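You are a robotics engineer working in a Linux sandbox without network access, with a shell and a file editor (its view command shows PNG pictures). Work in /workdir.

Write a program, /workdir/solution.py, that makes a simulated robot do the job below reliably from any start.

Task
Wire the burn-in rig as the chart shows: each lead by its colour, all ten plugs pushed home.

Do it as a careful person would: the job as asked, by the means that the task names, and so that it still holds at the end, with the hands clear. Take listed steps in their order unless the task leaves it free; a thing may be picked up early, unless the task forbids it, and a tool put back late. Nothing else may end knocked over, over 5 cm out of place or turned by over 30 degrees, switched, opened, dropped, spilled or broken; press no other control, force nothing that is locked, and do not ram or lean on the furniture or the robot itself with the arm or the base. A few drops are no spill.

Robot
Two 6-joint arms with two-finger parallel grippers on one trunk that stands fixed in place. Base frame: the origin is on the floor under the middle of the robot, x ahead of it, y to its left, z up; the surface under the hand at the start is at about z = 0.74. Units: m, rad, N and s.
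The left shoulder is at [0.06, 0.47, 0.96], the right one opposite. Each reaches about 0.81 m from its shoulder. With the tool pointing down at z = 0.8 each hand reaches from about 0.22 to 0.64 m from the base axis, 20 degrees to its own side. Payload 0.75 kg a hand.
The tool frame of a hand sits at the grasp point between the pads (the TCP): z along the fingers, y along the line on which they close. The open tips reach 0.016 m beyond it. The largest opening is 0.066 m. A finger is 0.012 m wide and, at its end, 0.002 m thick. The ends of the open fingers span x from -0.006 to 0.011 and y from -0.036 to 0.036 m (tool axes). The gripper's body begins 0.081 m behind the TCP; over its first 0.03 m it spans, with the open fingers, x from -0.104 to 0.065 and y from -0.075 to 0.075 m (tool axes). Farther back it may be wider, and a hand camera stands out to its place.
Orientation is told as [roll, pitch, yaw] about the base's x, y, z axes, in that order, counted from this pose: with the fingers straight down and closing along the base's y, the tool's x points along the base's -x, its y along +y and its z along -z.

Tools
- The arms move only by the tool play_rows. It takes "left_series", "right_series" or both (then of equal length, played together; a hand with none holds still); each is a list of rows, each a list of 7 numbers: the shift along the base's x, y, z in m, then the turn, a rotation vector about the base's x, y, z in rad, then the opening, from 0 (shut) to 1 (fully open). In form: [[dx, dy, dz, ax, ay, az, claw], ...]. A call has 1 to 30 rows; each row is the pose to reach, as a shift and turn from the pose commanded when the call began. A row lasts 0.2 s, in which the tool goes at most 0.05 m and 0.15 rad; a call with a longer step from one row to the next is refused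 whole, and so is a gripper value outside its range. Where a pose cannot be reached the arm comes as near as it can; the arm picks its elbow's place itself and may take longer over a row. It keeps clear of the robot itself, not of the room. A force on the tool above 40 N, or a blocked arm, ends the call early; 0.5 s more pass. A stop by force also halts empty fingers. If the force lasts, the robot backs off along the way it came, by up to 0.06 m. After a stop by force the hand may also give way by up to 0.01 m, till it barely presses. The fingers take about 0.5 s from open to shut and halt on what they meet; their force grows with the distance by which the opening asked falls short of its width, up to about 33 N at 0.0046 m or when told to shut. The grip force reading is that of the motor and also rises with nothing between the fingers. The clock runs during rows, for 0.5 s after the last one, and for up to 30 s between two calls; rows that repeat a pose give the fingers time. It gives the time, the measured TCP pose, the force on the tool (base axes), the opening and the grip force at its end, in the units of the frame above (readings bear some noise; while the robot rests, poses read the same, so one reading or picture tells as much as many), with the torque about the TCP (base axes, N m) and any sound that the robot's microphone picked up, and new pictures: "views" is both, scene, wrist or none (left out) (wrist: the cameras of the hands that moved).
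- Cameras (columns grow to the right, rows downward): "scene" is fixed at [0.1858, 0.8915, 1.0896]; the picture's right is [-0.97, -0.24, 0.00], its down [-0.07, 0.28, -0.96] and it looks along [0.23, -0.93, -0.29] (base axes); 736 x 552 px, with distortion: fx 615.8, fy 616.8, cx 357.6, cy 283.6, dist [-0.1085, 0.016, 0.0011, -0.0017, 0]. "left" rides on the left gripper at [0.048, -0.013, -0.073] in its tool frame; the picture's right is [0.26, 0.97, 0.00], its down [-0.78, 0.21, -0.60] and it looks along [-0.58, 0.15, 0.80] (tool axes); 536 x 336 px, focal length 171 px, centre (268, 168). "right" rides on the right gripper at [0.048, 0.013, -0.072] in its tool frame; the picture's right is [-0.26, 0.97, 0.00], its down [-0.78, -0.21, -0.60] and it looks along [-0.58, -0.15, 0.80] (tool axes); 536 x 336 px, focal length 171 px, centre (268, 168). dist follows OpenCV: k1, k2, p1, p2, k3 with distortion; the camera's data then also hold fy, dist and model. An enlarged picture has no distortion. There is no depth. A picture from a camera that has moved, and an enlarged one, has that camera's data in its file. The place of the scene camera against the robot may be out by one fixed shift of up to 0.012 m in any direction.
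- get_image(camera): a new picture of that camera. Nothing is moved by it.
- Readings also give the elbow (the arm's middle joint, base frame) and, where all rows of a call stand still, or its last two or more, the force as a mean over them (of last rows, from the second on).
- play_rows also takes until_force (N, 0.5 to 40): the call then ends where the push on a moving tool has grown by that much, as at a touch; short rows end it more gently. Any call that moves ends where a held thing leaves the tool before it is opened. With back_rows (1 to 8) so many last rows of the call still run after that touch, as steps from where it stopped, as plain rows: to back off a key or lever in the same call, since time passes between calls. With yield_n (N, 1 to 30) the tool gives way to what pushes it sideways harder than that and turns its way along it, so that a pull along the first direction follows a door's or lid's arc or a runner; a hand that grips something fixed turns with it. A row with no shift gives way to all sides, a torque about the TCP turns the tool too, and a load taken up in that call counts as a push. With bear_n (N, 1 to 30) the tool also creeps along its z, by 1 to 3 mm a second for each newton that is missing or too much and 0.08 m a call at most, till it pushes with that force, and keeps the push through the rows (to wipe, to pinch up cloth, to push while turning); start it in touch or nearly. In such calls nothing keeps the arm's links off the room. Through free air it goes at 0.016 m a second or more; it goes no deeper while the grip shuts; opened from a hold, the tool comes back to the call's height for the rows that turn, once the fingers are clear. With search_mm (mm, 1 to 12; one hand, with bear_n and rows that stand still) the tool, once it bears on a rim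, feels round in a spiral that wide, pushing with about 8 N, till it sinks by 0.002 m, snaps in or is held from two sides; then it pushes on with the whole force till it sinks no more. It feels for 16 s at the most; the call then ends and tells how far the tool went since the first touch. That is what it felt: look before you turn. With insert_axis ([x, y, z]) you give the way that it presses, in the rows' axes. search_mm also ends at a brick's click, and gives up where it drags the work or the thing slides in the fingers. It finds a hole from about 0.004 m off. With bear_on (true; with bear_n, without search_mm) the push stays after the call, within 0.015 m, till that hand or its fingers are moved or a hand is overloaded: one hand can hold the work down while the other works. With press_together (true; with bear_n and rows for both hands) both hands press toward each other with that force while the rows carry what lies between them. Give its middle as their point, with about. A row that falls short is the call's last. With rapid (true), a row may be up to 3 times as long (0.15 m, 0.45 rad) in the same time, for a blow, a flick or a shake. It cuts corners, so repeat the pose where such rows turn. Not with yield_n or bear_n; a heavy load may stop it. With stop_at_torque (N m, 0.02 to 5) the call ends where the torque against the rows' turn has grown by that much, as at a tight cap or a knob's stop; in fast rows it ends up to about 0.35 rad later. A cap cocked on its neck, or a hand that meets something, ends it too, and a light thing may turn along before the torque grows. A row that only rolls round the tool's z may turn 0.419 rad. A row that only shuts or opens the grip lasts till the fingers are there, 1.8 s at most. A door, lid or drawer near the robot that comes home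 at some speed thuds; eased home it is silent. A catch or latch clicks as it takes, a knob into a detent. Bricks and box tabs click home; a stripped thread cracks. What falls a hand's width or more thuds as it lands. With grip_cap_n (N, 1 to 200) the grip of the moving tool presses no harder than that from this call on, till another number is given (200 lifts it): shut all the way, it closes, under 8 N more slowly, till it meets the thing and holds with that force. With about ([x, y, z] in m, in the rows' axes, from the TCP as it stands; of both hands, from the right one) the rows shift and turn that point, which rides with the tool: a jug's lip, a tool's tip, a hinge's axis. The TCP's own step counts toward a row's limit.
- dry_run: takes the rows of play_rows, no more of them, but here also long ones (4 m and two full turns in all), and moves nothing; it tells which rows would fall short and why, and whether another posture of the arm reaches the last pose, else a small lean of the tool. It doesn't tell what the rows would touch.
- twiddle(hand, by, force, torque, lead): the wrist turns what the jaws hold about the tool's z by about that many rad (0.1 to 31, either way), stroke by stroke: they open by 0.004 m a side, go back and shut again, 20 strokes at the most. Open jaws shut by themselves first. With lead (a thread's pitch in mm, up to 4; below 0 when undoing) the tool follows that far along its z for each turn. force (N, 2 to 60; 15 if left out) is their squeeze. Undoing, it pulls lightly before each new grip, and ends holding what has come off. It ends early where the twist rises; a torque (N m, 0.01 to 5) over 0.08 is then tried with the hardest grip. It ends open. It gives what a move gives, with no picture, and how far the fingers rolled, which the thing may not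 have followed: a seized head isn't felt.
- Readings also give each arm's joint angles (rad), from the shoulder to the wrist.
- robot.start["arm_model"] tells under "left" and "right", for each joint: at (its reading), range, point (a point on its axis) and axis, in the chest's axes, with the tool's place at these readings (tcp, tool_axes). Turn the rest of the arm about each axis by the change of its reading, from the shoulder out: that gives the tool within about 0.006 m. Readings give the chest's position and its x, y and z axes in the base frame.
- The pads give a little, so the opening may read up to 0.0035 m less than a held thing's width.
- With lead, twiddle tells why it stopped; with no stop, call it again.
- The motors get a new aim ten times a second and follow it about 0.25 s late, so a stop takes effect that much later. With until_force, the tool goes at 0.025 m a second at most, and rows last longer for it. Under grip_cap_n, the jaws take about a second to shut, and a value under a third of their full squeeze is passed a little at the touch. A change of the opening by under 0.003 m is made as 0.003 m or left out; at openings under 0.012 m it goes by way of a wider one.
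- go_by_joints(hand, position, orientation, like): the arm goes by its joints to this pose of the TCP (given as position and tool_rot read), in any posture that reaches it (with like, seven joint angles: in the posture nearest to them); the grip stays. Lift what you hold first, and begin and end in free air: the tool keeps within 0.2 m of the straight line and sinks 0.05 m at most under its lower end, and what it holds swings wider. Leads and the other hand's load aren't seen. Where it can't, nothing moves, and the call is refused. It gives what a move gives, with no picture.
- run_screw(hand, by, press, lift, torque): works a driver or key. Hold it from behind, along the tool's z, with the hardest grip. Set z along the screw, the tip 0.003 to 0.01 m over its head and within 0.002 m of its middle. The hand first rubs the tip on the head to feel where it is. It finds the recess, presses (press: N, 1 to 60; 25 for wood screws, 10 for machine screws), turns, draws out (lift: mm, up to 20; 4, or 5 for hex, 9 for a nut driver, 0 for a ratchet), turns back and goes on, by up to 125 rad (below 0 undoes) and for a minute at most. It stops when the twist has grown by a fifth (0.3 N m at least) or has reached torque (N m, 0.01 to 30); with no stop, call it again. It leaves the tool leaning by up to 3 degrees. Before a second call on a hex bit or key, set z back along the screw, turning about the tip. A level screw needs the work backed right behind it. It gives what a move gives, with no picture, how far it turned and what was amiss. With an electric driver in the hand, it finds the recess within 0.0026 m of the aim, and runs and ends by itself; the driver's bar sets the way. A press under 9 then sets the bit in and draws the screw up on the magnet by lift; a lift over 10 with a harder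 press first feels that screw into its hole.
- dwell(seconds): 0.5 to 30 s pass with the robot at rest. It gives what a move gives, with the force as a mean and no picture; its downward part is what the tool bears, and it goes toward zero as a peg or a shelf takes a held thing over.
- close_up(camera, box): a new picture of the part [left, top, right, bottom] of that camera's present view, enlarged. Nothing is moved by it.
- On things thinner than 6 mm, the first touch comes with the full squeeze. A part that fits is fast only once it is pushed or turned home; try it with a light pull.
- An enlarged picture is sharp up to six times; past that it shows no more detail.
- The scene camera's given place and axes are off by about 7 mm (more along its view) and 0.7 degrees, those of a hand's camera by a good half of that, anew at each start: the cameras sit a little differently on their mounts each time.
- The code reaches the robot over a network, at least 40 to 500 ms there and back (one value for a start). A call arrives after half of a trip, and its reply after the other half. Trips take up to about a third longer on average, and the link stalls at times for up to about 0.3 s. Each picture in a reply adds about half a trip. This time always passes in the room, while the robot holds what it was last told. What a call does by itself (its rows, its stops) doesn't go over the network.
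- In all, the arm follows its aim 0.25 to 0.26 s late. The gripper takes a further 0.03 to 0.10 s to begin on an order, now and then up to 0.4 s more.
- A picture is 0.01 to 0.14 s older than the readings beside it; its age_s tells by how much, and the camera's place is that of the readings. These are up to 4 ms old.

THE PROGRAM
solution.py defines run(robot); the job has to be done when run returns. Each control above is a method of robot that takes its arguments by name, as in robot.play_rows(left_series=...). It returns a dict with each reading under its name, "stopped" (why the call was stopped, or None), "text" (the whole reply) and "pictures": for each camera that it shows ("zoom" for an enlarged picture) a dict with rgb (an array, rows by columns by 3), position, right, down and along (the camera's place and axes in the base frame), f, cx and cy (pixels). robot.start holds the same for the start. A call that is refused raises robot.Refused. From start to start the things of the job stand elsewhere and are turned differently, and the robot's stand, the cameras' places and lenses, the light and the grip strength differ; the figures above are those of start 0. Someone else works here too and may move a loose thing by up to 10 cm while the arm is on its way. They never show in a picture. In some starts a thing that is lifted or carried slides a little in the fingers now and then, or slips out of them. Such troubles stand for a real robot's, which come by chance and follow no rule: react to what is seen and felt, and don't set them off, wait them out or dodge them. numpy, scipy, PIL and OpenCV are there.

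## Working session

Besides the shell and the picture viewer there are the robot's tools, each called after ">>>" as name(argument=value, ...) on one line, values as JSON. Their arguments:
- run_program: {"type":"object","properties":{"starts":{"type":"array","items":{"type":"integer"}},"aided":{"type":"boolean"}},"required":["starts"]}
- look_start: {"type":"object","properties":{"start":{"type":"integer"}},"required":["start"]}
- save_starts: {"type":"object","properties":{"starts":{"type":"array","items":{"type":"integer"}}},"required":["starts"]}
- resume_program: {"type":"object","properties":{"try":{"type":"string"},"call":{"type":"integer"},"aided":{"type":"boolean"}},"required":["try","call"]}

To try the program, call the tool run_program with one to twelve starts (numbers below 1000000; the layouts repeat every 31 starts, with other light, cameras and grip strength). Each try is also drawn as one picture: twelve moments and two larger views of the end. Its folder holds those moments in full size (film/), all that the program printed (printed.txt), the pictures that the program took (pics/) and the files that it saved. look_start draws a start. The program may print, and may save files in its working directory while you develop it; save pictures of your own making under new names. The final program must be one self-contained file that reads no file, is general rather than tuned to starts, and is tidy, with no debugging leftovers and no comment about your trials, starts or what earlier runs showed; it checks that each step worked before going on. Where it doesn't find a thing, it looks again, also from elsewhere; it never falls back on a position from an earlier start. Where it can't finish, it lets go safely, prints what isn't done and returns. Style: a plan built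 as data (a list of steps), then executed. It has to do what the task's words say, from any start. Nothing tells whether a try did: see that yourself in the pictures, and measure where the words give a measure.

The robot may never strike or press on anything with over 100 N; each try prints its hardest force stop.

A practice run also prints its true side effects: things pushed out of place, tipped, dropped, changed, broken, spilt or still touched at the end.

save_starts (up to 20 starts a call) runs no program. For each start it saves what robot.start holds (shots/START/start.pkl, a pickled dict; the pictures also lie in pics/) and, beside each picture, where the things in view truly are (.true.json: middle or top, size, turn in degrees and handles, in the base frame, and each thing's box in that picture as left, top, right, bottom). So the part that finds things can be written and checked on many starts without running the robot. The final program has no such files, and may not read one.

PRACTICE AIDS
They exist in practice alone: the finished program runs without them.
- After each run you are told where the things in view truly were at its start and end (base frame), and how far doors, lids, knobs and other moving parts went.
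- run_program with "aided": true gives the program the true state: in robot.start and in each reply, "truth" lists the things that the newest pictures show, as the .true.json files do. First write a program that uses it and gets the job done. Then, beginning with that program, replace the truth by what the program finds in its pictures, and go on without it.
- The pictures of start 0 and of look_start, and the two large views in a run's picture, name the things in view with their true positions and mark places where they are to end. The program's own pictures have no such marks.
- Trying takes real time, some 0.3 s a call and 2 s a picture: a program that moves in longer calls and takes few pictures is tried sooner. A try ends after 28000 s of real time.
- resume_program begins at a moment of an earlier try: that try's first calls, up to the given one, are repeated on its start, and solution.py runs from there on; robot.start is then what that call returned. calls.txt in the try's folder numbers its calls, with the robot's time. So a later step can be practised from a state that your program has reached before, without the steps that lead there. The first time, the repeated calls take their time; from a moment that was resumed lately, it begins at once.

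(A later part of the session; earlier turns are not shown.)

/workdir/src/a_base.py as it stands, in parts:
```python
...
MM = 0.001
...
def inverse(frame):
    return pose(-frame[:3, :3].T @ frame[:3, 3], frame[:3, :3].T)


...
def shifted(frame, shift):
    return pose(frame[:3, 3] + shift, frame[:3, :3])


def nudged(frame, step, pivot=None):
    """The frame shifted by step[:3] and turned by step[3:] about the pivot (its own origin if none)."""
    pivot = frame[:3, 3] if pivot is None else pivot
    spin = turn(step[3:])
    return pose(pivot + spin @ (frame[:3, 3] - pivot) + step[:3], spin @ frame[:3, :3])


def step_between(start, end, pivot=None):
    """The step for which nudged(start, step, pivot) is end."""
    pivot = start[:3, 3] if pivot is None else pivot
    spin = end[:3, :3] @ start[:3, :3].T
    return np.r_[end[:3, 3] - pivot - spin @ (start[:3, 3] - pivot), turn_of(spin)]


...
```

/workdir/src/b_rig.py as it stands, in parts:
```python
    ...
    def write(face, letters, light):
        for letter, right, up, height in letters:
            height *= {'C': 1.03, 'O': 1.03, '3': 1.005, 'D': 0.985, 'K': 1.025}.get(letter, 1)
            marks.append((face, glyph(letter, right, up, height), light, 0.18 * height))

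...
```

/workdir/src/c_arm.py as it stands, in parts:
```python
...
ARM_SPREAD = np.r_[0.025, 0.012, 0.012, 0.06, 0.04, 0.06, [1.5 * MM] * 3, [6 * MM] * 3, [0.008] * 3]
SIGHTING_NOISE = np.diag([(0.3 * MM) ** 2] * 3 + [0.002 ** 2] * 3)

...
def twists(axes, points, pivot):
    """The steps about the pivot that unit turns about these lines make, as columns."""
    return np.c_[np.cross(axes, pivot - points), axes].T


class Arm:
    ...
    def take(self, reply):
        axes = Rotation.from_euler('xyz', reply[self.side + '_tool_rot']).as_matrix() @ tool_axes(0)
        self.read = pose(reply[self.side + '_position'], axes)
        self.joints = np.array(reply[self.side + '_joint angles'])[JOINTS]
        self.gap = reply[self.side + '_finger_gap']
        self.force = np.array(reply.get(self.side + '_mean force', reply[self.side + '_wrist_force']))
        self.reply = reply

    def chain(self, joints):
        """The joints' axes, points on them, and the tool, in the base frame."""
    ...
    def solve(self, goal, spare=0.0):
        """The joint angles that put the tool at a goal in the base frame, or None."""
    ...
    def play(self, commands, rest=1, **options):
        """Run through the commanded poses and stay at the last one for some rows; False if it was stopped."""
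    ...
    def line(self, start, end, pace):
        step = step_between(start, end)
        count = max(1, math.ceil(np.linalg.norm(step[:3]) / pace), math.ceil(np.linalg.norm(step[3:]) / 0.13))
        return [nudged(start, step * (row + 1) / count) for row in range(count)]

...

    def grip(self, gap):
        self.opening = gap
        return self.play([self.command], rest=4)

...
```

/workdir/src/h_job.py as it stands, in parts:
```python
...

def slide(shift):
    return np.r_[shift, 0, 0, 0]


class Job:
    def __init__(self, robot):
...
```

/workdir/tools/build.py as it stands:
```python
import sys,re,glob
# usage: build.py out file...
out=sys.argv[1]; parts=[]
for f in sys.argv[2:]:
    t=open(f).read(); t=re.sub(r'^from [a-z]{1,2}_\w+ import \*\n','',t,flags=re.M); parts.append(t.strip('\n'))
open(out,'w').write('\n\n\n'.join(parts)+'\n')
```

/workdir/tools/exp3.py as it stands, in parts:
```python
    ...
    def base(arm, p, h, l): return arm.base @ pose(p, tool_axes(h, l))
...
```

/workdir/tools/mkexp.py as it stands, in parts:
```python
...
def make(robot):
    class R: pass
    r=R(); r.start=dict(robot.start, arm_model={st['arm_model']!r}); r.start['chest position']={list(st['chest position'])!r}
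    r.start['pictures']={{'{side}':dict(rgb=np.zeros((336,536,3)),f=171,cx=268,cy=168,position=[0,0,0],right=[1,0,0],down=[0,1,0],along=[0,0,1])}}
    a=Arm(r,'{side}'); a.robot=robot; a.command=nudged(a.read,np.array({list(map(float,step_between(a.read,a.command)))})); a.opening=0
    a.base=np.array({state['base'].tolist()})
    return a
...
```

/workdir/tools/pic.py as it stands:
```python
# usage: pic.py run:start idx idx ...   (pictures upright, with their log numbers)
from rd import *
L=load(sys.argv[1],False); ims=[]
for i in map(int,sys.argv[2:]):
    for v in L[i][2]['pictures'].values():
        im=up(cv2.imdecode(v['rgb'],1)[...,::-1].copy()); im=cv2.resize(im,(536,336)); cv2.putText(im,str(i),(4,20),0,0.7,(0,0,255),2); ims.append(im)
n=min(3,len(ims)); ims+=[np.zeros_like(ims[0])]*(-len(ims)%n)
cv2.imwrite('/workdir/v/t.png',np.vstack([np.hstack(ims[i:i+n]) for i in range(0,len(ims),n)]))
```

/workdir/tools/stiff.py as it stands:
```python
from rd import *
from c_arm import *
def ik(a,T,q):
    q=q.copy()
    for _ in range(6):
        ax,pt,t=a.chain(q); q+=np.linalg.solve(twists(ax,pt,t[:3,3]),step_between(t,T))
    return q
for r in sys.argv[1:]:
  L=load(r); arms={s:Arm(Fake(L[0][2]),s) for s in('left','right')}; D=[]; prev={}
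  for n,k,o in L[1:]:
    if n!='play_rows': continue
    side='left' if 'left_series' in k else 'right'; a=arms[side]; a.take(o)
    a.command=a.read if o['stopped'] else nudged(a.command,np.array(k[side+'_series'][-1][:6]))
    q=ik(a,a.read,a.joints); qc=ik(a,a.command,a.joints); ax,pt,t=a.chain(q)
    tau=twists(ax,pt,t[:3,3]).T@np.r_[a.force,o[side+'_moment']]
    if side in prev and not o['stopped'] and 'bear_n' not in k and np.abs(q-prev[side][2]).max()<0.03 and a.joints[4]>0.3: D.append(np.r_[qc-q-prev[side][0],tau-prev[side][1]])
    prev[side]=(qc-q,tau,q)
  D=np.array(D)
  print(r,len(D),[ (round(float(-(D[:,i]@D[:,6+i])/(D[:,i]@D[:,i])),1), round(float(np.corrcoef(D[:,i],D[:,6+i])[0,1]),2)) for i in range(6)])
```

```bash
cd /workdir && cat runs/016_start2/out.txt; cat runs/017_start2/out.txt; echo; cat runs/018_start2/out.txt | head -50; cat tools/stiff3.py
```

```text
1322.8  {'bear_n': 20, 'search_mm': 4} [8.  1.1 0.1] [ 21.  37. -72.] [-13.1   7.6   2.9] [-11.   -6.    0.6] [18. 10. 18.]  
1326.4  {'bear_n': 10, 'yield_n': 1} [8.1 1.2 0.2] [ 25.  41. -77.] [-16.1   4.6   1.6] [-15.1   1.2   0. ] [17. 11.  9.]  
1330.1  {'bear_n': 15, 'yield_n': 1} [8.5 1.4 0.2] [ 21.  48. -83.] [-19.    6.    3.1] [-15.2  -4.1   2.9] [22. 22. 28.]  
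1331.6  {'bear_n': 20, 'yield_n': 1} [8.7 1.3 0.4] [ 32.  55. -85.] [-23.2  10.9   3.9] [ 0.4 -2.   0.7] [-8.  4. -2.]  d): the force on the tool passed its limit a
1333.2  {'bear_n': 25, 'yield_n': 1} [9.4 1.3 0.3] [ 58.  79. -99.] [-11.4  14.5   5.6] [ 0.  -0.1  0.8] [-9.  4. -5.]  d): the force on the tool passed its limit a
1334.9  {'bear_n': 30, 'yield_n': 1} [10.   1.   0.4] [  81.  101. -101.] [-12.6  16.4   5.6] [-0.6 -0.4  0.9] [-6. -1.  0.]  d): the force on the tool passed its limit a
1306.6 0 [ 3.5 -1.1 -0.7  1.5 -0.  -2.7] cmd [  6.    4.5   4.9  -7.5 -29.4  12.1] F [-6.5 10.7  3. ] [-5. -9. -2.]  
1309.1 3 [  4.9  -0.3  -0.8  13.6  -8.2 -11.4] cmd [ 27.6  17.4  10.2  -7.4 -53.   41.9] F [-10.1   7.3   1.3] [-9. 15.  4.]  
1311.6 6 [  6.3   0.2  -1.   23.9 -19.6 -18.3] cmd [ 48.6  31.4  15.7  -4.7 -73.4  69.6] F [-16.7   7.3   1.5] [-11.  25.  10.]  
1314.1 9 [  7.1   0.   -1.3  32.2 -36.  -25.2] cmd [ 69.5  47.   21.4   0.6 -88.4  97.5] F [-20.7  -0.5  -0.2] [-10.  46.  18.]  
1315.5 12 [  7.   -0.1  -1.4  37.3 -37.3 -27.6] cmd [0. 0. 0. 0. 0. 0.] F [-2.1  6.4  0.8] [-13.  -6.  -3.]  d): the arm was blocked; the commanded pose 

from rd import *
from c_arm import *
from stiff import ik
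st=pickle.load(open('/workdir/shots/2/start.pkl','rb')); a=Arm(Fake(st),'left')
L=pickle.load(open(glob.glob('/workdir/runs/018_*')[0]+'/log.pkl','rb')); D=[]
for c,r,j,F,M,F2,stop in L:
    q=ik(a,r,j); qc=ik(a,c,j); ax,pt,t=a.chain(q); J=twists(ax,pt,t[:3,3]); D.append(np.r_[qc-q,J.T@np.r_[F,M],F,M,q])
D=np.array(D); A=np.c_[D[:,:6],np.ones(len(D))]
print(D[:,:6].std(0)*1000,D[:,-6:].std(0)*1000,[l[-1] for l in L if l[-1]])
B=np.linalg.lstsq(A,D[:,6:18],rcond=None)[0]; print(-B.T); print((A@B-D[:,6:18]).std(0)); print(np.linalg.inv(J.T))cat: runs/018_start2/out.txt: No such file or directory
```

```bash
cd /workdir/tools && cat > exp8.py <<'EOF'
np.set_printoptions(precision=1,suppress=True,linewidth=250)
K=np.array([74,200,200,25,47,15])
def run(robot):
    a=make(robot); out=[]; p0=a.read; ax,sd=a.base[0,:3],a.base[1,:3]
    def note(tag): o=a.reply; out.append(' '.join(map(str,(o['time'],tag,step_between(p0,a.read)*1000,'cmd',step_between(a.read,a.command)*1000,'F',a.force,np.array(o[a.side+'_moment'])*100,o.get('heard',''),str(o['stopped'])[26:70]))))
    a.play([shifted(a.command,0.005*ax)],rest=2); note('in')
    for f in (8,12,16,19,22,24,26,28,30,32,34,35,36):
        axes,points,tool=a.chain(a.joints); J=twists(axes,points,tool[:3,3]); C=J/K@J.T
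        off=step_between(a.read,a.command); twist=step_between(a.read,p0)[3:]
        for s in np.arange(0,20,0.5):
            step=C@np.r_[0.8*(f*ax-a.sign*s*sd+a.force),4*twist]
            if np.linalg.norm((off+step)[:3])<0.088: break
        ok=a.play(a.line(a.command,nudged(a.command,step),0.012),rest=2); note((f,s))
        if not ok or a.reply.get('heard'): break
    open('out.txt','w').write('\n'.join(out)+'\n')
EOF
python mkexp.py 15:2 670 left exp8.py; grep -E "press|before|TRY|SEATED" ../runs/015_start2/trace.txt | cut -c1-200 | head -70
```

```text
cmd-read [  4.46   3.35   4.19  -5.94 -29.43   9.47]
  87 #53 TRY blue SOURCE 2
 131 #58 TRY blue SOURCE 2
 163 #100 before left [-9.5 0.8 0.2 6.5 -3.7 -3. ]
 181 #100 press 20 3  None [-14.6 8.2 2.1] 18.80 ([0.0042, 0.0007, 0.0013])
 198 #108 press 30 3  None [-15.3 7.9 1.8] 18.90 ([0.0009, -0.0002, -0.0002])
 212 #118 before left [-10.2 -0.4 1.2 1.4 0.2 -3.9]
 230 #118 press 20 3  None [-13.4 5.6 4. ] 18.80 ([0.0051, 0.0014, -0.0003])
 245 #127 press 30 3 : the force on the too snap [-13.9 3.3 3.6] 18.90 ([0.0047, -0.0003, -0.0001])
 249 #130 SEATED SOURCE 2
 249 #130 TRY blue DOCK D
 286 #152 before right [-10.9 0.1 -0.3 -1. 1.6 0. ]
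 304 #152 press 20 3  None [-12.6 -1. 1.4] 18.80 ([0.001, -0.0002, 0.0005])
 319 #170 before right [-8.1 -0.2 0.5 0.9 -5. 0.4]
 336 #170 press 20 3  None [-13.4 0.3 0.5] 18.80 ([0.0037, -0.0012, 0.0018])
 355 #180 press 30 3 ): it sank and bears a snap [-15. 2.8 -0.9] 18.80 ([0.0045, 0.0006, -0.0008])
 359 #183 SEATED DOCK D
 359 #183 TRY yellow SOURCE 1
 390 #189 TRY yellow SOURCE 1
 431 #225 before left [-9.4 -1.2 0.7 -7.4 2.8 -2. ]
 448 #225 press 20 3  None [-13.4 2.6 -0.7] 18.80 ([0.0031, 0.0041, 0.0033])
 464 #245 before left [-9.6 0.5 0.3 3. -4.7 -2.9]
 482 #245 press 20 6  None [-13.6 5.1 3. ] 18.80 ([0.0054, 0.001, 0.0007])
 492 #255 press 30 6 : the force on the too snap [-17.5 7.5 1.8] 19.00 ([0.0038, -0.0006, -0.0011])
 496 #258 SEATED SOURCE 1
 496 #258 TRY yellow DOCK B
 531 #281 before left [-9.9 -0.6 0.6 4.7 -4. -7.2]
 538 #281 press 20 3 : it sank and bears ag snap [-12.8 4.8 2.9] 18.80 ([0.0091, 0.0007, 0.0008])
 542 #289 SEATED DOCK B
 542 #289 TRY white SOURCE DC
 575 #308 before right [-12.7 -1.1 0.5 -10.9 4.3 -4.8]
 593 #308 press 20 3  None [-12.9 -4.6 2.9] 10.70 ([0.0042, 0.0005, -0.0006])
 610 #316 press 30 3  None [-12.9 -5.2 1.2] 10.60 ([0.0017, -0.0003, 0.0003])
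 624 #323 before right [-12.2 3.5 2.5 5.5 -6.6 4.1]
 641 #323 press 20 3  None [-21.9 -12.7 16.1] 0.00 ([0.0254, 0.0043, 0.0])
 659 #334 press 30 3  None [-12.2 -2.4 4. ] 0.00 ([0.0, -0.0004, 0.0009])
 664 #337 TRY white SOURCE DC
 680 #341 TRY white SOURCE DC
 705 #365 before right [-12.5 0.2 -0.3 0.6 3.9 4.7]
 723 #365 press 20 6  None [-12.8 -4.7 1.7] 10.40 ([0.0047, -0.0003, 0.0021])
 740 #375 press 30 6 ): it sank and bears a snap [-14.9 -4.8 -3. ] 10.40 ([0.0052, 0.0005, -0.0017])
 744 #378 SEATED SOURCE DC
 744 #378 TRY red DOCK A
 784 #402 before left [-10.5 0.2 -0.8 3. 3.8 -0.9]
 799 #402 press 20 6 : it sank and bears ag snap [-14.2 2.7 3.4] 18.80 ([0.0081, 0.0001, 0.0014])
 803 #411 SEATED DOCK A
 803 #411 TRY red SOURCE 3
 833 #419 TRY red SOURCE 3
 862 #435 TRY red SOURCE 3
 892 #451 TRY red SOURCE 3
 923 #469 TRY red SOURCE 3
 947 #486 TRY red SOURCE 3
 986 #512 before right [-10.3 -0.9 -0.1 -3.9 0.8 2.7]
1001 #512 press 20 6 ): it sank and bears a None [-13.7 -7.3 3.7] 19.00 ([0.0055, -0.001, 0.0004])
1020 #523 press 30 6  None [-12. -2. 3.3] 18.90 ([0.001, -0.0016, 0.001])
1034 #533 before right [-9.4 0.6 0.7 -1.2 -0.8 3.7]
1052 #533 press 20 6  None [-12.9 -4.9 4.6] 18.90 ([0.0051, -0.0017, -0.0003])
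1067 #543 press 30 6 ): the force on the to None [-14. -0.9 1.2] 18.80 ([0.0025, 0.0, -0.0001])
1082 #553 before right [-10.3 -0.3 -0.6 3.2 3.7 -0.2]
1099 #553 press 20 6  None [-13.7 -6.5 3. ] 18.80 ([0.0048, -0.0014, 0.0005])
1117 #563 press 30 6  None [-14.6 -3.4 -0.8] 18.80 ([0.0006, -0.0004, 0.0002])
1132 #572 before right [-10. -0.5 -0.9 -0. -0.2 6.9]
1149 #572 press 20 3  None [-13.6 -5.9 3.8] 18.80 ([0.0046, -0.001, 0.0006])
1157 #583 press 30 3 ): the force on the to snap [-14.9 -5.2 0. ] 18.80 ([0.0035, 0.0003, -0.0001])
1161 #586 SEATED SOURCE 3
1161 #586 TRY green DOCK C
1196 #608 before right [-10.6 0.1 -0.5 -2.6 -0.2 3. ]
1214 #608 press 20 3  None [-13.3 -3.7 2.6] 18.80 ([0.0052, -0.0006, 0.0003])
1231 #617 press 30 3 ): it sank and bears a snap [-14.1 -2. 0. ] 18.90 ([0.0044, 0.0001, -0.0001])
1234 #620 SEATED DOCK C
1234 #620 TRY green SOURCE 4
```

>>> resume_program(try="015_start2", call=670)

```text
start 2: the program ran to its end; ended at 1315 s after 7 calls; force stops 0; side effects: burn green lead a is still touched; picture: runs/019_start2/film.png
truly, at the start (base frame, m): red lead middle [0.317, 0.114, 0.743]; red plug middle [0.334, 0.385, 0.746], turned -4.0 degrees; red plug middle [0.273, -0.151, 0.748], turned 158.0 degrees; yellow lead middle [0.419, 0.092, 0.743]; yellow plug middle [0.404, 0.323, 0.746], turned 4.0 degrees; yellow plug middle [0.427, -0.139, 0.746], turned -179.0 degrees; green lead middle [0.259, -0.135, 0.743]; green plug middle [0.251, 0.136, 0.746], turned 2.0 degrees; green plug middle [0.266, -0.407, 0.746], turned -178.0 degrees; blue lead middle [0.446, -0.159, 0.743]; blue plug middle [0.448, 0.113, 0.746], turned 0.0 degrees; blue plug middle [0.444, -0.43, 0.746], turned 180.0 degrees;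 white lead middle [0.293, -0.042, 0.742]; white plug middle [0.238, 0.311, 0.746], turned 9.0 degrees; white plug middle [0.348, -0.394, 0.746], turned -171.0 degrees
truly, at the end (base frame, m): red lead middle [0.32, 0.141, 0.753]; red plug middle [0.443, 0.285, 0.769], turned -90.0 degrees; red plug middle [0.443, 0.0, 0.77], turned -88.0 degrees; yellow lead middle [0.326, 0.146, 0.757]; yellow plug middle [0.443, 0.175, 0.77], turned -91.0 degrees; yellow plug middle [0.443, 0.084, 0.77], turned -89.0 degrees; green lead middle [0.303, -0.111, 0.752]; green plug middle [0.443, -0.042, 0.77], turned -89.0 degrees; green plug middle [0.443, -0.175, 0.77], turned -89.0 degrees; blue lead middle [0.332, -0.129, 0.751]; blue plug middle [0.443, 0.042, 0.77], turned -90.0 degrees; blue plug middle [0.443, -0.286, 0.77], turned -87.0 degrees; white lead middle [0.289, 0.003, 0.745]; white plug middle [0.236, 0.317, 0.746], turned 7.0 degrees; white plug middle [0.444, -0.084, 0.77], turned -89.0 degrees; wiring chart middle [0.797, 0.074, 0.873], turned -92.0 degrees
```

```bash
cd /workdir && cat runs/019_start2/out.txt
```

```text
1306.4 in [ 3.5 -1.1 -0.7  1.5 -0.  -2.7] cmd [  6.    4.5   4.9  -7.5 -29.4  12.2] F [-6.4 10.6  2.9] [-5. -9. -2.]  
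1308.2 (8, np.float64(0.0)) [ 3.9  1.1 -0.4 14.6 -0.2 -0.8] cmd [ 33.7  29.5   5.1  18.7 -42.5  75.9] F [-4.6 -6.7 -0.2] [-6. 19. -4.]  
1309.7 (12, np.float64(0.0)) [ 5.8  0.2 -0.7 19.  -8.2  2.1] cmd [ 44.7  27.9  15.6 -12.2 -64.3  64.7] F [-16.1  10.1   1.1] [-3. 13.  2.]  
1311.4 (16, np.float64(0.0)) [  7.   -0.1  -0.6  31.1 -12.5   5.4] cmd [ 63.4  52.1  11.1  13.  -59.6 121.3] F [-19.    4.3   1.7] [-17.  15. -17.]  
1312.6 (19, np.float64(3.0)) [  7.   -0.1  -0.6  31.9 -12.5   8.1] cmd [ 66.8  53.4  14.4   7.4 -64.3 127.1] F [-20.2   5.1   0.7] [-12.  16. -25.]  
1313.9 (22, np.float64(7.0)) [  7.3  -0.3  -0.6  28.2 -10.3  12.8] cmd [ 69.1  50.9  18.9  -3.6 -74.2 119.6] F [-17.7  -0.7   0.7] [ 7. 23. 10.]  
1315.4 (24, np.float64(9.0)) [ 11.3  -0.4  -0.4  14.5 -13.1  15.3] cmd [ 68.4  37.6  32.3 -35.1 -99.9  84.8] F [-26.2  17.2  -0.4] [10. 46. 26.] snap 
```

```bash
cd /workdir && for s in 0 1 2 4 7 8 9 26 30; do echo "== $s"; awk '/TRY/{t=$4" "$5" "$6} /press/{ if ($0 ~ /snap/) k[t]=k[t]" ["$4"!]"; else k[t]=k[t]" "$4} END{for (x in k) print x":"substr(k[x],1,60)}' runs/015_start$s/trace.txt | sort -k2 | tr '\n' ';'; echo; done
```

```text
== 0
red DOCK A: [20!];yellow DOCK B: [20!];green DOCK C: [20!];blue DOCK D: [20!];white POWER DC: 20 [30!];yellow SOURCE 1: 20 30 20 30 20 30 20 30;blue SOURCE 2: 20 30 20 30 20 20 30 20 30 20 30 20 30 20 30 20 30 20 20 20;red SOURCE 3: 20 30 20 30 20 30 20 20 30 20 30 20 [20!];green SOURCE 4: 20 20 20 20 30 20 30 20 20 30 20 20 20 20 30 [20!];white SOURCE DC: [20!];
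== 1
red DOCK A: 20 [30!];yellow DOCK B: [20!];green DOCK C: 20 [30!];blue DOCK D: [20!] [20!];white POWER DC: 20 [30!];yellow SOURCE 1: 20 [20!];blue SOURCE 2: 20 30 20 30 20 20 30 20 20 20 30 20 20 20 20 20 20 20 20 20;red SOURCE 3: 20 [30!];green SOURCE 4: [20!];white SOURCE DC: 20 30 20 30 20 [20!];
== 2
red DOCK A: [20!];yellow DOCK B: [20!];green DOCK C: 20 [30!];blue DOCK D: 20 20 [30!];white POWER DC: [20!];yellow SOURCE 1: 20 20 [30!];blue SOURCE 2: 20 30 20 [30!];red SOURCE 3: 20 30 20 30 20 30 20 [30!];green SOURCE 4: 20 30 20 20 20 30 20 30 20 20 20 30 20 20 30 20 30 20 30 20;white SOURCE DC: 20 30 20 30 20 [30!];
== 4
red DOCK A: [20!];green DOCK C: [20!];blue DOCK D: [20!];yellow SOURCE 1: 20 30 [20!];blue SOURCE 2: 20 30 20 30 20 20;red SOURCE 3: 20 30 20 20 30 20 [20!];green SOURCE 4: 20 [30!];white SOURCE DC: [20!];
== 7
red DOCK A: [20!];yellow DOCK B: 20 [30!];green DOCK C: [20!];blue DOCK D: 20 [30!];white POWER DC: [20!];yellow SOURCE 1: [20!];blue SOURCE 2: [20!];red SOURCE 3: [20!];green SOURCE 4: 20 30 20 30 20 20 20 20 20 30 20 20 20 20 30 20 20 20 20 30;white SOURCE DC: [20!];
== 8
red DOCK A: 20 [30!];yellow DOCK B: 20 [30!];green DOCK C: [20!];blue DOCK D: [20!];white POWER DC: [20!];yellow SOURCE 1: [20!];blue SOURCE 2: 20 30 20 30 20 30 20 20 30 20;red SOURCE 3: 20 20 30 20 30 20 30 20 20 20 30 20 20 20 30 20 20 20 30 20;green SOURCE 4: 20 30 20 30 20 20 20 20 20 30 20 [30!];white SOURCE DC: [20!];
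== 9
red DOCK A: 20 [30!] [20!];yellow DOCK B: [20!];green DOCK C: [20!];blue DOCK D: [20!];white POWER DC: [20!];yellow SOURCE 1: [20!];blue SOURCE 2: 20 [30!];red SOURCE 3: 20 30 20 30 20 [30!];green SOURCE 4: 20 20 20 30 20 20 20 [30!];white SOURCE DC: 20 30 20 30 20 30 20 30 20 30 20 30 20 30 20 30 20 30 20 30;
== 26
red DOCK A: [20!];yellow DOCK B: [20!];green DOCK C: [20!];blue DOCK D: [20!];white POWER DC: [20!];yellow SOURCE 1: [20!];blue SOURCE 2: 20 30 20 30 20 30;red SOURCE 3: [20!];green SOURCE 4: 20 [30!];white SOURCE DC: [20!];
== 30
red DOCK A: 20 [20!];green DOCK C: [20!];blue DOCK D: [20!];white POWER DC: [20!];blue SOURCE 2: 20 20 20 [20!];red SOURCE 3: 20 [20!];green SOURCE 4: 20 20 30 [20!];white SOURCE DC: [20!];
```

```bash
cd /workdir && python - <<'EOF'
import re
p='src/c_arm.py'; t=open(p).read()
t=t.replace('''SIGHTING_NOISE =''','''# The joints' stiffness in N m to the radian, and how far the command may lead the tool before the arm counts as blocked.
STIFFNESS = np.array([74, 200, 200, 25, 47, 15])
LONGEST_LEAD = 92 * MM
SIGHTING_NOISE =''',1)
t=t.replace('''    def grip(self, gap):''','''    def push(self, forces):
        """Push along the rig's x with one force after another, yielding each; the push is taken off at the end.

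        A plain shift of the command would press mostly sideways, as the arm is far stiffer along itself than across.
        So each joint is strained by its share of the force, with no more side force than the longest lead calls for.
        """
        ahead, across = self.base[0, :3], -self.sign * self.base[1, :3]
        start, command, joints = self.read, self.command, self.joints
        axes, points, tool = self.chain(joints)
        slopes = twists(axes, points, tool[:3, 3])
        trim, advance = np.zeros(6), np.zeros(3)
        try:
            for force in forces:
                for side_force in np.arange(0, 20, 0.5):
                    wanted = force * ahead + side_force * across
                    strain = np.linalg.solve(slopes, np.r_[advance, 0, 0, 0]) + (np.r_[wanted, 0, 0, 0] + trim) @ slopes / STIFFNESS
                    goal = self.chain(joints + strain)[2] @ inverse(tool) @ command
                    if np.linalg.norm(goal[:3, 3] - self.read[:3, 3]) < LONGEST_LEAD:
                        break
                going = self.play(self.line(self.command, goal, 0.012), rest=3)
                moved = step_between(start, self.read)
                trace('push', force, side_force, moved / MM, self.force, trim, self.gap / MM, self.reply.get('heard'), str(self.reply['stopped'])[26:70])  # DEV
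                advance = ahead * (moved[:3] @ ahead)
                trim += np.r_[0.3 * (wanted + self.force), -4 * moved[3:]]
                yield force
                if not going:
                    return
        finally:
            if not self.reply['stopped']:
                self.play(self.line(self.command, shifted(command, advance), 0.015))

    def grip(self, gap):''',1)
open(p,'w').write(t)
EOF
cd tools; cat > exp9.py <<'EOF'
np.set_printoptions(precision=1,suppress=True,linewidth=250)
def run(robot):
    global trace
    a=make(robot); out=[]; p0=a.read; ax,sd=a.base[0,:3],a.base[1,:3]
    trace=lambda *x: out.append(' '.join(map(str,(a.reply['time'],)+x)))
    def note(tag): o=a.reply; out.append(' '.join(map(str,(o['time'],tag,step_between(p0,a.read)*1000,'cmd',step_between(a.read,a.command)*1000,'F',a.force,np.array(o[a.side+'_moment'])*100,o.get('heard',''),str(o['stopped'])[26:70]))))
    a.play([shifted(a.command,0.003*ax)],rest=2); note('in')
    g=a.push((4,8,12,16,19,22,24,26,28,30,32,34,36))
    for f in g:
        note(f)
        if a.reply.get('heard'): break
    g.close(); note('off')
    a.grip(0.028); note('open')
    open('out.txt','w').write('\n'.join(out)+'\n')
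EOF
python mkexp.py 15:2 670 left exp9.py
```

```text
cmd-read [  4.46   3.35   4.19  -5.94 -29.43   9.47]
```

>>> resume_program(try="015_start2", call=670)

```text
start 2: the program ran to its end; ended at 1320 s after 9 calls; force stops 0; side effects: none; picture: runs/020_start2/film.png
truly, at the start (base frame, m): red lead middle [0.317, 0.114, 0.743]; red plug middle [0.334, 0.385, 0.746], turned -4.0 degrees; red plug middle [0.273, -0.151, 0.748], turned 158.0 degrees; yellow lead middle [0.419, 0.092, 0.743]; yellow plug middle [0.404, 0.323, 0.746], turned 4.0 degrees; yellow plug middle [0.427, -0.139, 0.746], turned -179.0 degrees; green lead middle [0.259, -0.135, 0.743]; green plug middle [0.251, 0.136, 0.746], turned 2.0 degrees; green plug middle [0.266, -0.407, 0.746], turned -178.0 degrees; blue lead middle [0.446, -0.159, 0.743]; blue plug middle [0.448, 0.113, 0.746], turned 0.0 degrees; blue plug middle [0.444, -0.43, 0.746], turned 180.0 degrees; white lead middle [0.293, -0.042, 0.742]; white plug middle [0.238, 0.311, 0.746], turned 9.0 degrees; white plug middle [0.348, -0.394, 0.746], turned -171.0 degrees
truly, at the end (base frame, m): red lead middle [0.32, 0.141, 0.753]; red plug middle [0.443, 0.285, 0.769], turned -90.0 degrees; red plug middle [0.443, 0.0, 0.77], turned -88.0 degrees; yellow lead middle [0.326, 0.146, 0.757]; yellow plug middle [0.443, 0.175, 0.77], turned -91.0 degrees; yellow plug middle [0.443, 0.084, 0.77], turned -89.0 degrees; green lead middle [0.304, -0.111, 0.752]; green plug middle [0.443, -0.042, 0.77], turned -90.0 degrees; green plug middle [0.443, -0.175, 0.77], turned -89.0 degrees; blue lead middle [0.332, -0.129, 0.751]; blue plug middle [0.443, 0.042, 0.77], turned -90.0 degrees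; blue plug middle [0.443, -0.286, 0.77], turned -87.0 degrees; white lead middle [0.289, 0.003, 0.745]; white plug middle [0.236, 0.317, 0.746], turned 7.0 degrees; white plug middle [0.444, -0.084, 0.77], turned -89.0 degrees; wiring chart middle [0.797, 0.074, 0.873], turned -92.0 degrees
```

```bash
cd /workdir && cat runs/020_start2/out.txt
```

```text
1306.4 in [ 3.1  0.5 -1.2  1.5 -0.  -0.7] cmd [  4.4   2.9   5.4  -7.5 -29.4  10.2] F [-5.6  9.6  2.2] [-7. -4. -4.]  
1308.0 push 4 0.0 [ 0.8  0.5  0.1  7.6 -3.1 -5.6] [-8.7  8.5  1.5] [0. 0. 0. 0. 0. 0.] 18.8 None 
1308.0 4 [ 3.9  1.  -1.1  9.2 -3.1 -6.3] cmd [ 20.7  12.3   9.3 -10.8 -45.1  35.1] F [-8.7  8.5  1.5] [-2.  7. -3.]  
1309.7 push 8 0.0 [ 1.7  0.3 -0.1 10.6 -6.1 -2. ] [-11.6   4.8   1. ] [-1.4  2.6  0.5 -0.   0.   0. ] 18.8 None 
1309.7 8 [ 4.8  0.8 -1.3 12.2 -6.1 -2.7] cmd [ 37.6  27.2  11.1  -0.6 -53.8  65. ] F [-11.6   4.8   1. ] [-12.  22.  -5.]  
1311.4 push 12 0.0 [  2.1   0.2  -0.1  12.9 -10.2  -4. ] [-15.2   3.6   0.7] [-2.5  4.   0.8 -0.1  0.   0. ] 18.8 None 
1311.4 12 [  5.2   0.7  -1.3  14.4 -10.2  -4.8] cmd [ 53.3  39.8  13.7   5.  -62.7  93.7] F [-15.2   3.6   0.7] [-17.  32. -12.]  
1313.0 push 16 0.0 [  2.2   0.2   0.   13.6 -12.2  -5.4] [-17.2   0.4  -0.7] [-3.4  5.1  1.  -0.1  0.1  0. ] 18.8 None 
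1313.0 16 [  5.3   0.7  -1.2  15.1 -12.2  -6.1] cmd [ 68.1  52.1  16.3   9.9 -73.2 121. ] F [-17.2   0.4  -0.7] [-15.  35. -12.]  
1314.5 push 19 3.0 [  3.8   0.1  -0.1  13.3 -21.2  -9.3] [-19.7   3.3  -0.9] [-3.8  5.2  0.8 -0.2  0.1  0.1] 18.8 None 
1314.5 19 [  6.9   0.6  -1.3  14.9 -21.2 -10. ] cmd [ 71.   50.3  20.9  -5.5 -76.1 120.4] F [-19.7   3.3  -0.9] [-3. 30.  4.]  
1316.0 push 22 7.0 [  7.8  -0.4   0.2  10.3 -22.2  -9.9] [-24.6  12.5  -0.5] [-4.   5.3  0.5 -0.2  0.2  0.1] 18.8 snap 
1316.0 22 [ 10.9   0.1  -1.   11.8 -22.2 -10.6] cmd [ 71.2  46.4  25.8 -23.  -86.9 111.2] F [-24.6  12.5  -0.5] [ 5. 29. 12.] snap 
1318.1 off [11.8 -0.1 -1.2  5.3 -8.1 -4.5] cmd [  3.5   3.5   5.4 -11.3 -21.4  13.9] F [-3.2  6.2  4.3] [ -5. -10.   1.]  
1320.2 open [ 12.4   0.   -0.7   3.7 -10.   -1.8] cmd [  2.9   3.4   4.9  -9.8 -19.4  11.2] F [-0.5  1.3  0.3] [4. 5. 3.]  
```

```bash
cd /workdir && python - <<'EOF'
p='src/c_arm.py'; t=open(p).read()
a=t.index('    def push(self, forces):'); b=t.index('    def grip(self, gap):')
t=t[:a]+'''    def push(self, forces, in_line):
        """Push along the rig's x with one force after another while in_line() holds; whether something snapped.

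        A plain shift of the command would press mostly sideways, as the arm is far stiffer along itself than across.
        So each joint is strained by its share of the force, with no more side force than the longest lead calls for.
        """
        ahead, across = self.base[0, :3], -self.sign * self.base[1, :3]
        start, command, joints = self.read, self.command, self.joints
        axes, points, tool = self.chain(joints)
        slopes = twists(axes, points, tool[:3, 3])
        trim, advance, snapped = np.zeros(6), np.zeros(3), False
        for force in forces:
            for side_force in np.arange(0, 20, 0.5):
                wanted = force * ahead + side_force * across
                strain = np.linalg.solve(slopes, slide(advance)) + (slide(wanted) + trim) @ slopes / STIFFNESS
                goal = self.chain(joints + strain)[2] @ inverse(tool) @ command
                if np.linalg.norm(goal[:3, 3] - self.read[:3, 3]) < LONGEST_LEAD:
                    break
            going = self.play(self.line(self.command, goal, 0.012), rest=3)
            moved, snapped = step_between(start, self.read), self.heard_snap
            trace('push', force, side_force, moved / MM, self.force, trim, self.gap / MM, self.reply.get('heard'), str(self.reply['stopped'])[26:70])  # DEV
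            if not going:
                return snapped
            advance = ahead * (moved[:3] @ ahead)
            trim += np.r_[0.3 * (wanted + self.force), -4 * moved[3:]]
            if snapped or not in_line():
                break
        self.play(self.line(self.command, shifted(command, advance), 0.015))
        return snapped or self.heard_snap

'''+t[b:]
t=t.replace('''        self.reply = reply
''','''        self.heard_snap = 'snap' in str(reply.get('heard'))
        self.reply = reply
''',1)
open(p,'w').write(t)
p='src/h_job.py'; t=open(p).read()
t=t.replace('''def slide(shift):
    return np.r_[shift, 0, 0, 0]


''','')
open(p,'w').write(t)
p='src/a_base.py'; t=open(p).read()
t=t.replace('''def nudged(''','''def slide(shift):
    return np.r_[shift, 0, 0, 0]


def nudged(''',1)
open(p,'w').write(t)
EOF
for s in 15 21 27; do echo == $s; grep -E "chart|label" runs/015_start$s/trace.txt | awk '/label/{printf "%s%s ", $4,$5} /chart/{print " | " $0}' | cut -c1-200; done
```

```text
== 15
SOURCE4 DOCKA SOURCE1 SOURCE2 DOCKC SOURCE1 DOCKC SOURCE3 DOCKB DOCKA SOURCE1 DOCKD  |   95 #49 chart 2
SOURCE1 SOURCEDC SOURCE2 SOURCE1 SOURCE4 SOURCE3 SOURCE3 SOURCE1 SOURCE3 DOCKC SOURCE3 SOURCEDC SOURCE3 POWERDC  |   98 #51 chart 2
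DOCKA SOURCE2 SOURCE4 DOCKD SOURCE1 DOCKC DOCKC DOCKB DOCKA SOURCE3  |  102 #53 chart 3
POWERDC SOURCEDC SOURCE2 SOURCE3 SOURCE4 SOURCE1 SOURCE4 SOURCE3 SOURCE1  |  106 #55 chart 3
SOURCE2 DOCKA DOCKD SOURCE1 DOCKC SOURCE3 DOCKB SOURCE4 DOCKC SOURCE1 SOURCE3  |  110 #57 chart 3
POWERDC SOURCEDC SOURCE2 SOURCEDC SOURCE4 SOURCE1 SOURCE1 DOCKB DOCKA SOURCE3  |  114 #59 chart 3
POWERDC SOURCE2 SOURCE1 SOURCE4 SOURCE4 SOURCE2 DOCKA SOURCE3 DOCKD SOURCE4 SOURCE3 SOURCE3  |  117 #61 chart 3
SOURCEDC POWERDC SOURCE2 DOCKD SOURCE4 SOURCE1 DOCKC SOURCE4 DOCKB DOCKA SOURCE2 DOCKD  |  121 #63 chart 3
SOURCEDC SOURCE2 DOCKA SOURCE4 SOURCE2 POWERDC SOURCE3 SOURCE2 SOURCE1  |  124 #65 chart 3
POWERDC POWERDC SOURCE2 DOCKD SOURCE4 SOURCE1 DOCKC DOCKB SOURCE2 DOCKA POWERDC DOCKC SOURCE4  |  129 #67 chart 3
SOURCE2 DOCKD SOURCE4 DOCKD SOURCE1 DOCKC SOURCE3 DOCKB DOCKA DOCKB SOURCE3  |  132 #69 chart 3
SOURCE1 SOURCEDC DOCKA SOURCE2 SOURCE3 SOURCE4 DOCKD SOURCE1 SOURCE3 DOCKD SOURCEDC SOURCE4  |  135 #71 chart 3
SOURCE2 DOCKA SOURCE3 SOURCE4 DOCKD SOURCE1 DOCKC SOURCE3 DOCKB DOCKA DOCKB  |  139 #73 chart 4
SOURCE4 SOURCEDC DOCKD SOURCE2 SOURCE4 SOURCE3 SOURCE1 SOURCE3 SOURCE1 SOURCE4  |  143 #75 chart 4
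SOURCE2 SOURCE1 DOCKA DOCKD SOURCE1 DOCKC SOURCE3 DOCKB DOCKA SOURCE4  |  148 #77 chart 4
 |  148 #77 FAILED read the chart
== 21
SOURCE4 DOCKD SOURCE2 DOCKC SOURCE1 DOCKB DOCKA SOURCE2 SOURCE4  |   77 #49 chart 2
DOCKB DOCKC SOURCE2 DOCKB SOURCE1 DOCKD SOURCE3 DOCKA SOURCE4 SOURCE1 DOCKD  |   79 #51 chart 2
DOCKD SOURCE2 DOCKB SOURCE1 DOCKB SOURCE4 DOCKA SOURCE3 SOURCE3  |   82 #53 chart 2
SOURCE4 SOURCEDC SOURCE2 DOCKA SOURCE1 SOURCE3 SOURCE2 SOURCE1  |   85 #55 chart 2
SOURCEDC DOCKD SOURCE2 DOCKB SOURCE1 DOCKB SOURCE3 SOURCE4 DOCKA DOCKD SOURCE4 SOURCE2  |   89 #57 chart 3
POWERDC DOCKD SOURCE2 DOCKB DOCKB SOURCE1 DOCKA SOURCE1  |   92 #59 chart 3
DOCKB DOCKD SOURCE2 SOURCE1 DOCKB SOURCEDC SOURCE1 SOURCE3 SOURCEDC  |   94 #61 chart 3
POWERDC DOCKD SOURCE2 DOCKB DOCKB SOURCE1 SOURCE4 DOCKA SOURCEDC  |   97 #63 chart 3
SOURCE3 SOURCE3 SOURCEDC SOURCEDC SOURCE2 SOURCE1 SOURCE4 SOURCE1 SOURCE3 SOURCE4 SOURCE3 SOURCE1  |  100 #65 chart 3
POWERDC SOURCEDC DOCKD SOURCE2 DOCKB DOCKB SOURCE1 SOURCE3 SOURCE1  |  104 #67 chart 3
SOURCE2 DOCKD DOCKC SOURCE1 DOCKB SOURCE3 DOCKA SOURCE2 SOURCE2  |  106 #69 chart 3
SOURCE2 DOCKC DOCKB SOURCE1 DOCKB SOURCE3 DOCKA SOURCE3 SOURCE3  |  109 #71 chart 3
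SOURCE2 DOCKD POWERDC SOURCE1 DOCKB SOURCE3 DOCKA SOURCE4  |  112 #73 chart 3
SOURCEDC SOURCE2 SOURCE4 SOURCE1 DOCKC SOURCE3 DOCKA  |  115 #75 chart 3
SOURCE2 DOCKD DOCKC SOURCE1 DOCKB SOURCE3 DOCKA SOURCE3  |  119 #77 chart 3
 |  119 #77 FAILED read the chart
== 27
DOCKA SOURCE3 SOURCEDC POWERDC SOURCE2 SOURCE4 DOCKD SOURCE1 DOCKC DOCKB DOCKA SOURCE3  |   84 #49 chart 3
DOCKA SOURCEDC SOURCE2 SOURCE2 DOCKC SOURCE4 DOCKD DOCKA SOURCE1 DOCKD SOURCE3 POWERDC SOURCE2 DOCKD  |   86 #51 chart 3
DOCKB POWERDC POWERDC SOURCE2 SOURCE4 DOCKD SOURCE1 DOCKC SOURCE3 DOCKA DOCKB DOCKA DOCKC SOURCE2  |   89 #53 chart 4
SOURCEDC SOURCE2 SOURCE3 SOURCE4 DOCKD SOURCE1 SOURCE3 SOURCE3 DOCKA SOURCE1  |   93 #55 chart 4
SOURCE3 SOURCE3 POWERDC SOURCE2 POWERDC SOURCE4 DOCKD SOURCE3 SOURCE1 DOCKC SOURCE3 DOCKB DOCKB DOCKA DOCKB SOURCE2  |   97 #57 chart 4
POWERDC POWERDC SOURCE2 DOCKD SOURCE4 DOCKC SOURCE1 DOCKB DOCKA SOURCE2 POWERDC  |  100 #59 chart 4
SOURCEDC SOURCE2 SOURCE4 SOURCE2 DOCKC SOURCE1 SOURCE2 SOURCE4 SOURCE3 SOURCEDC SOURCE3  |  102 #61 chart 4
SOURCE2 POWERDC SOURCE2 DOCKD SOURCE4 DOCKC SOURCE1 DOCKB POWERDC DOCKA SOURCE2 SOURCE3  |  105 #63 chart 4
SOURCE3 SOURCE3 SOURCEDC SOURCE2 SOURCE1 SOURCE4 SOURCE1 SOURCE3 SOURCE4 SOURCE1  |  109 #65 chart 4
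POWERDC SOURCE2 SOURCE4 DOCKD SOURCE3 SOURCE1 DOCKC SOURCE3 DOCKB SOURCE1 DOCKA DOCKB SOURCE3  |  113 #67 chart 4
DOCKA SOURCE2 DOCKD SOURCE3 SOURCE4 DOCKD SOURCE1 DOCKC SOURCE3 DOCKB DOCKA DOCKD SOURCE3 DOCKD  |  116 #69 chart 4
DOCKD SOURCEDC DOCKA SOURCE2 DOCKC SOURCE1 SOURCE2 SOURCE4 DOCKD SOURCE1 SOURCE3 SOURCEDC DOCKA DOCKA  |  119 #71 chart 4
SOURCEDC SOURCE2 DOCKA POWERDC SOURCE4 DOCKD SOURCE1 DOCKC SOURCE3 DOCKB DOCKA DOCKB SOURCE2  |  122 #73 chart 4
SOURCEDC SOURCE2 SOURCE2 SOURCE4 SOURCE1 SOURCE3 DOCKA DOCKA  |  125 #75 chart 4
SOURCEDC SOURCE2 SOURCE4 DOCKD DOCKD SOURCE1 DOCKC SOURCE3 DOCKB DOCKA SOURCE4  |  129 #77 chart 4
 |  129 #77 FAILED read the chart
```

```bash
cd /workdir/tools && python pic.py 15:15 49 51 59 63 69 73 && cp ../v/t.png ../v/c15.png && python pic.py 15:21 49 51 59 63 69 73 && cp ../v/t.png ../v/c21.png && python pic.py 15:27 49 53 59 63 69 73 && cp ../v/t.png ../v/c27.png
```

```text
(no output)
```

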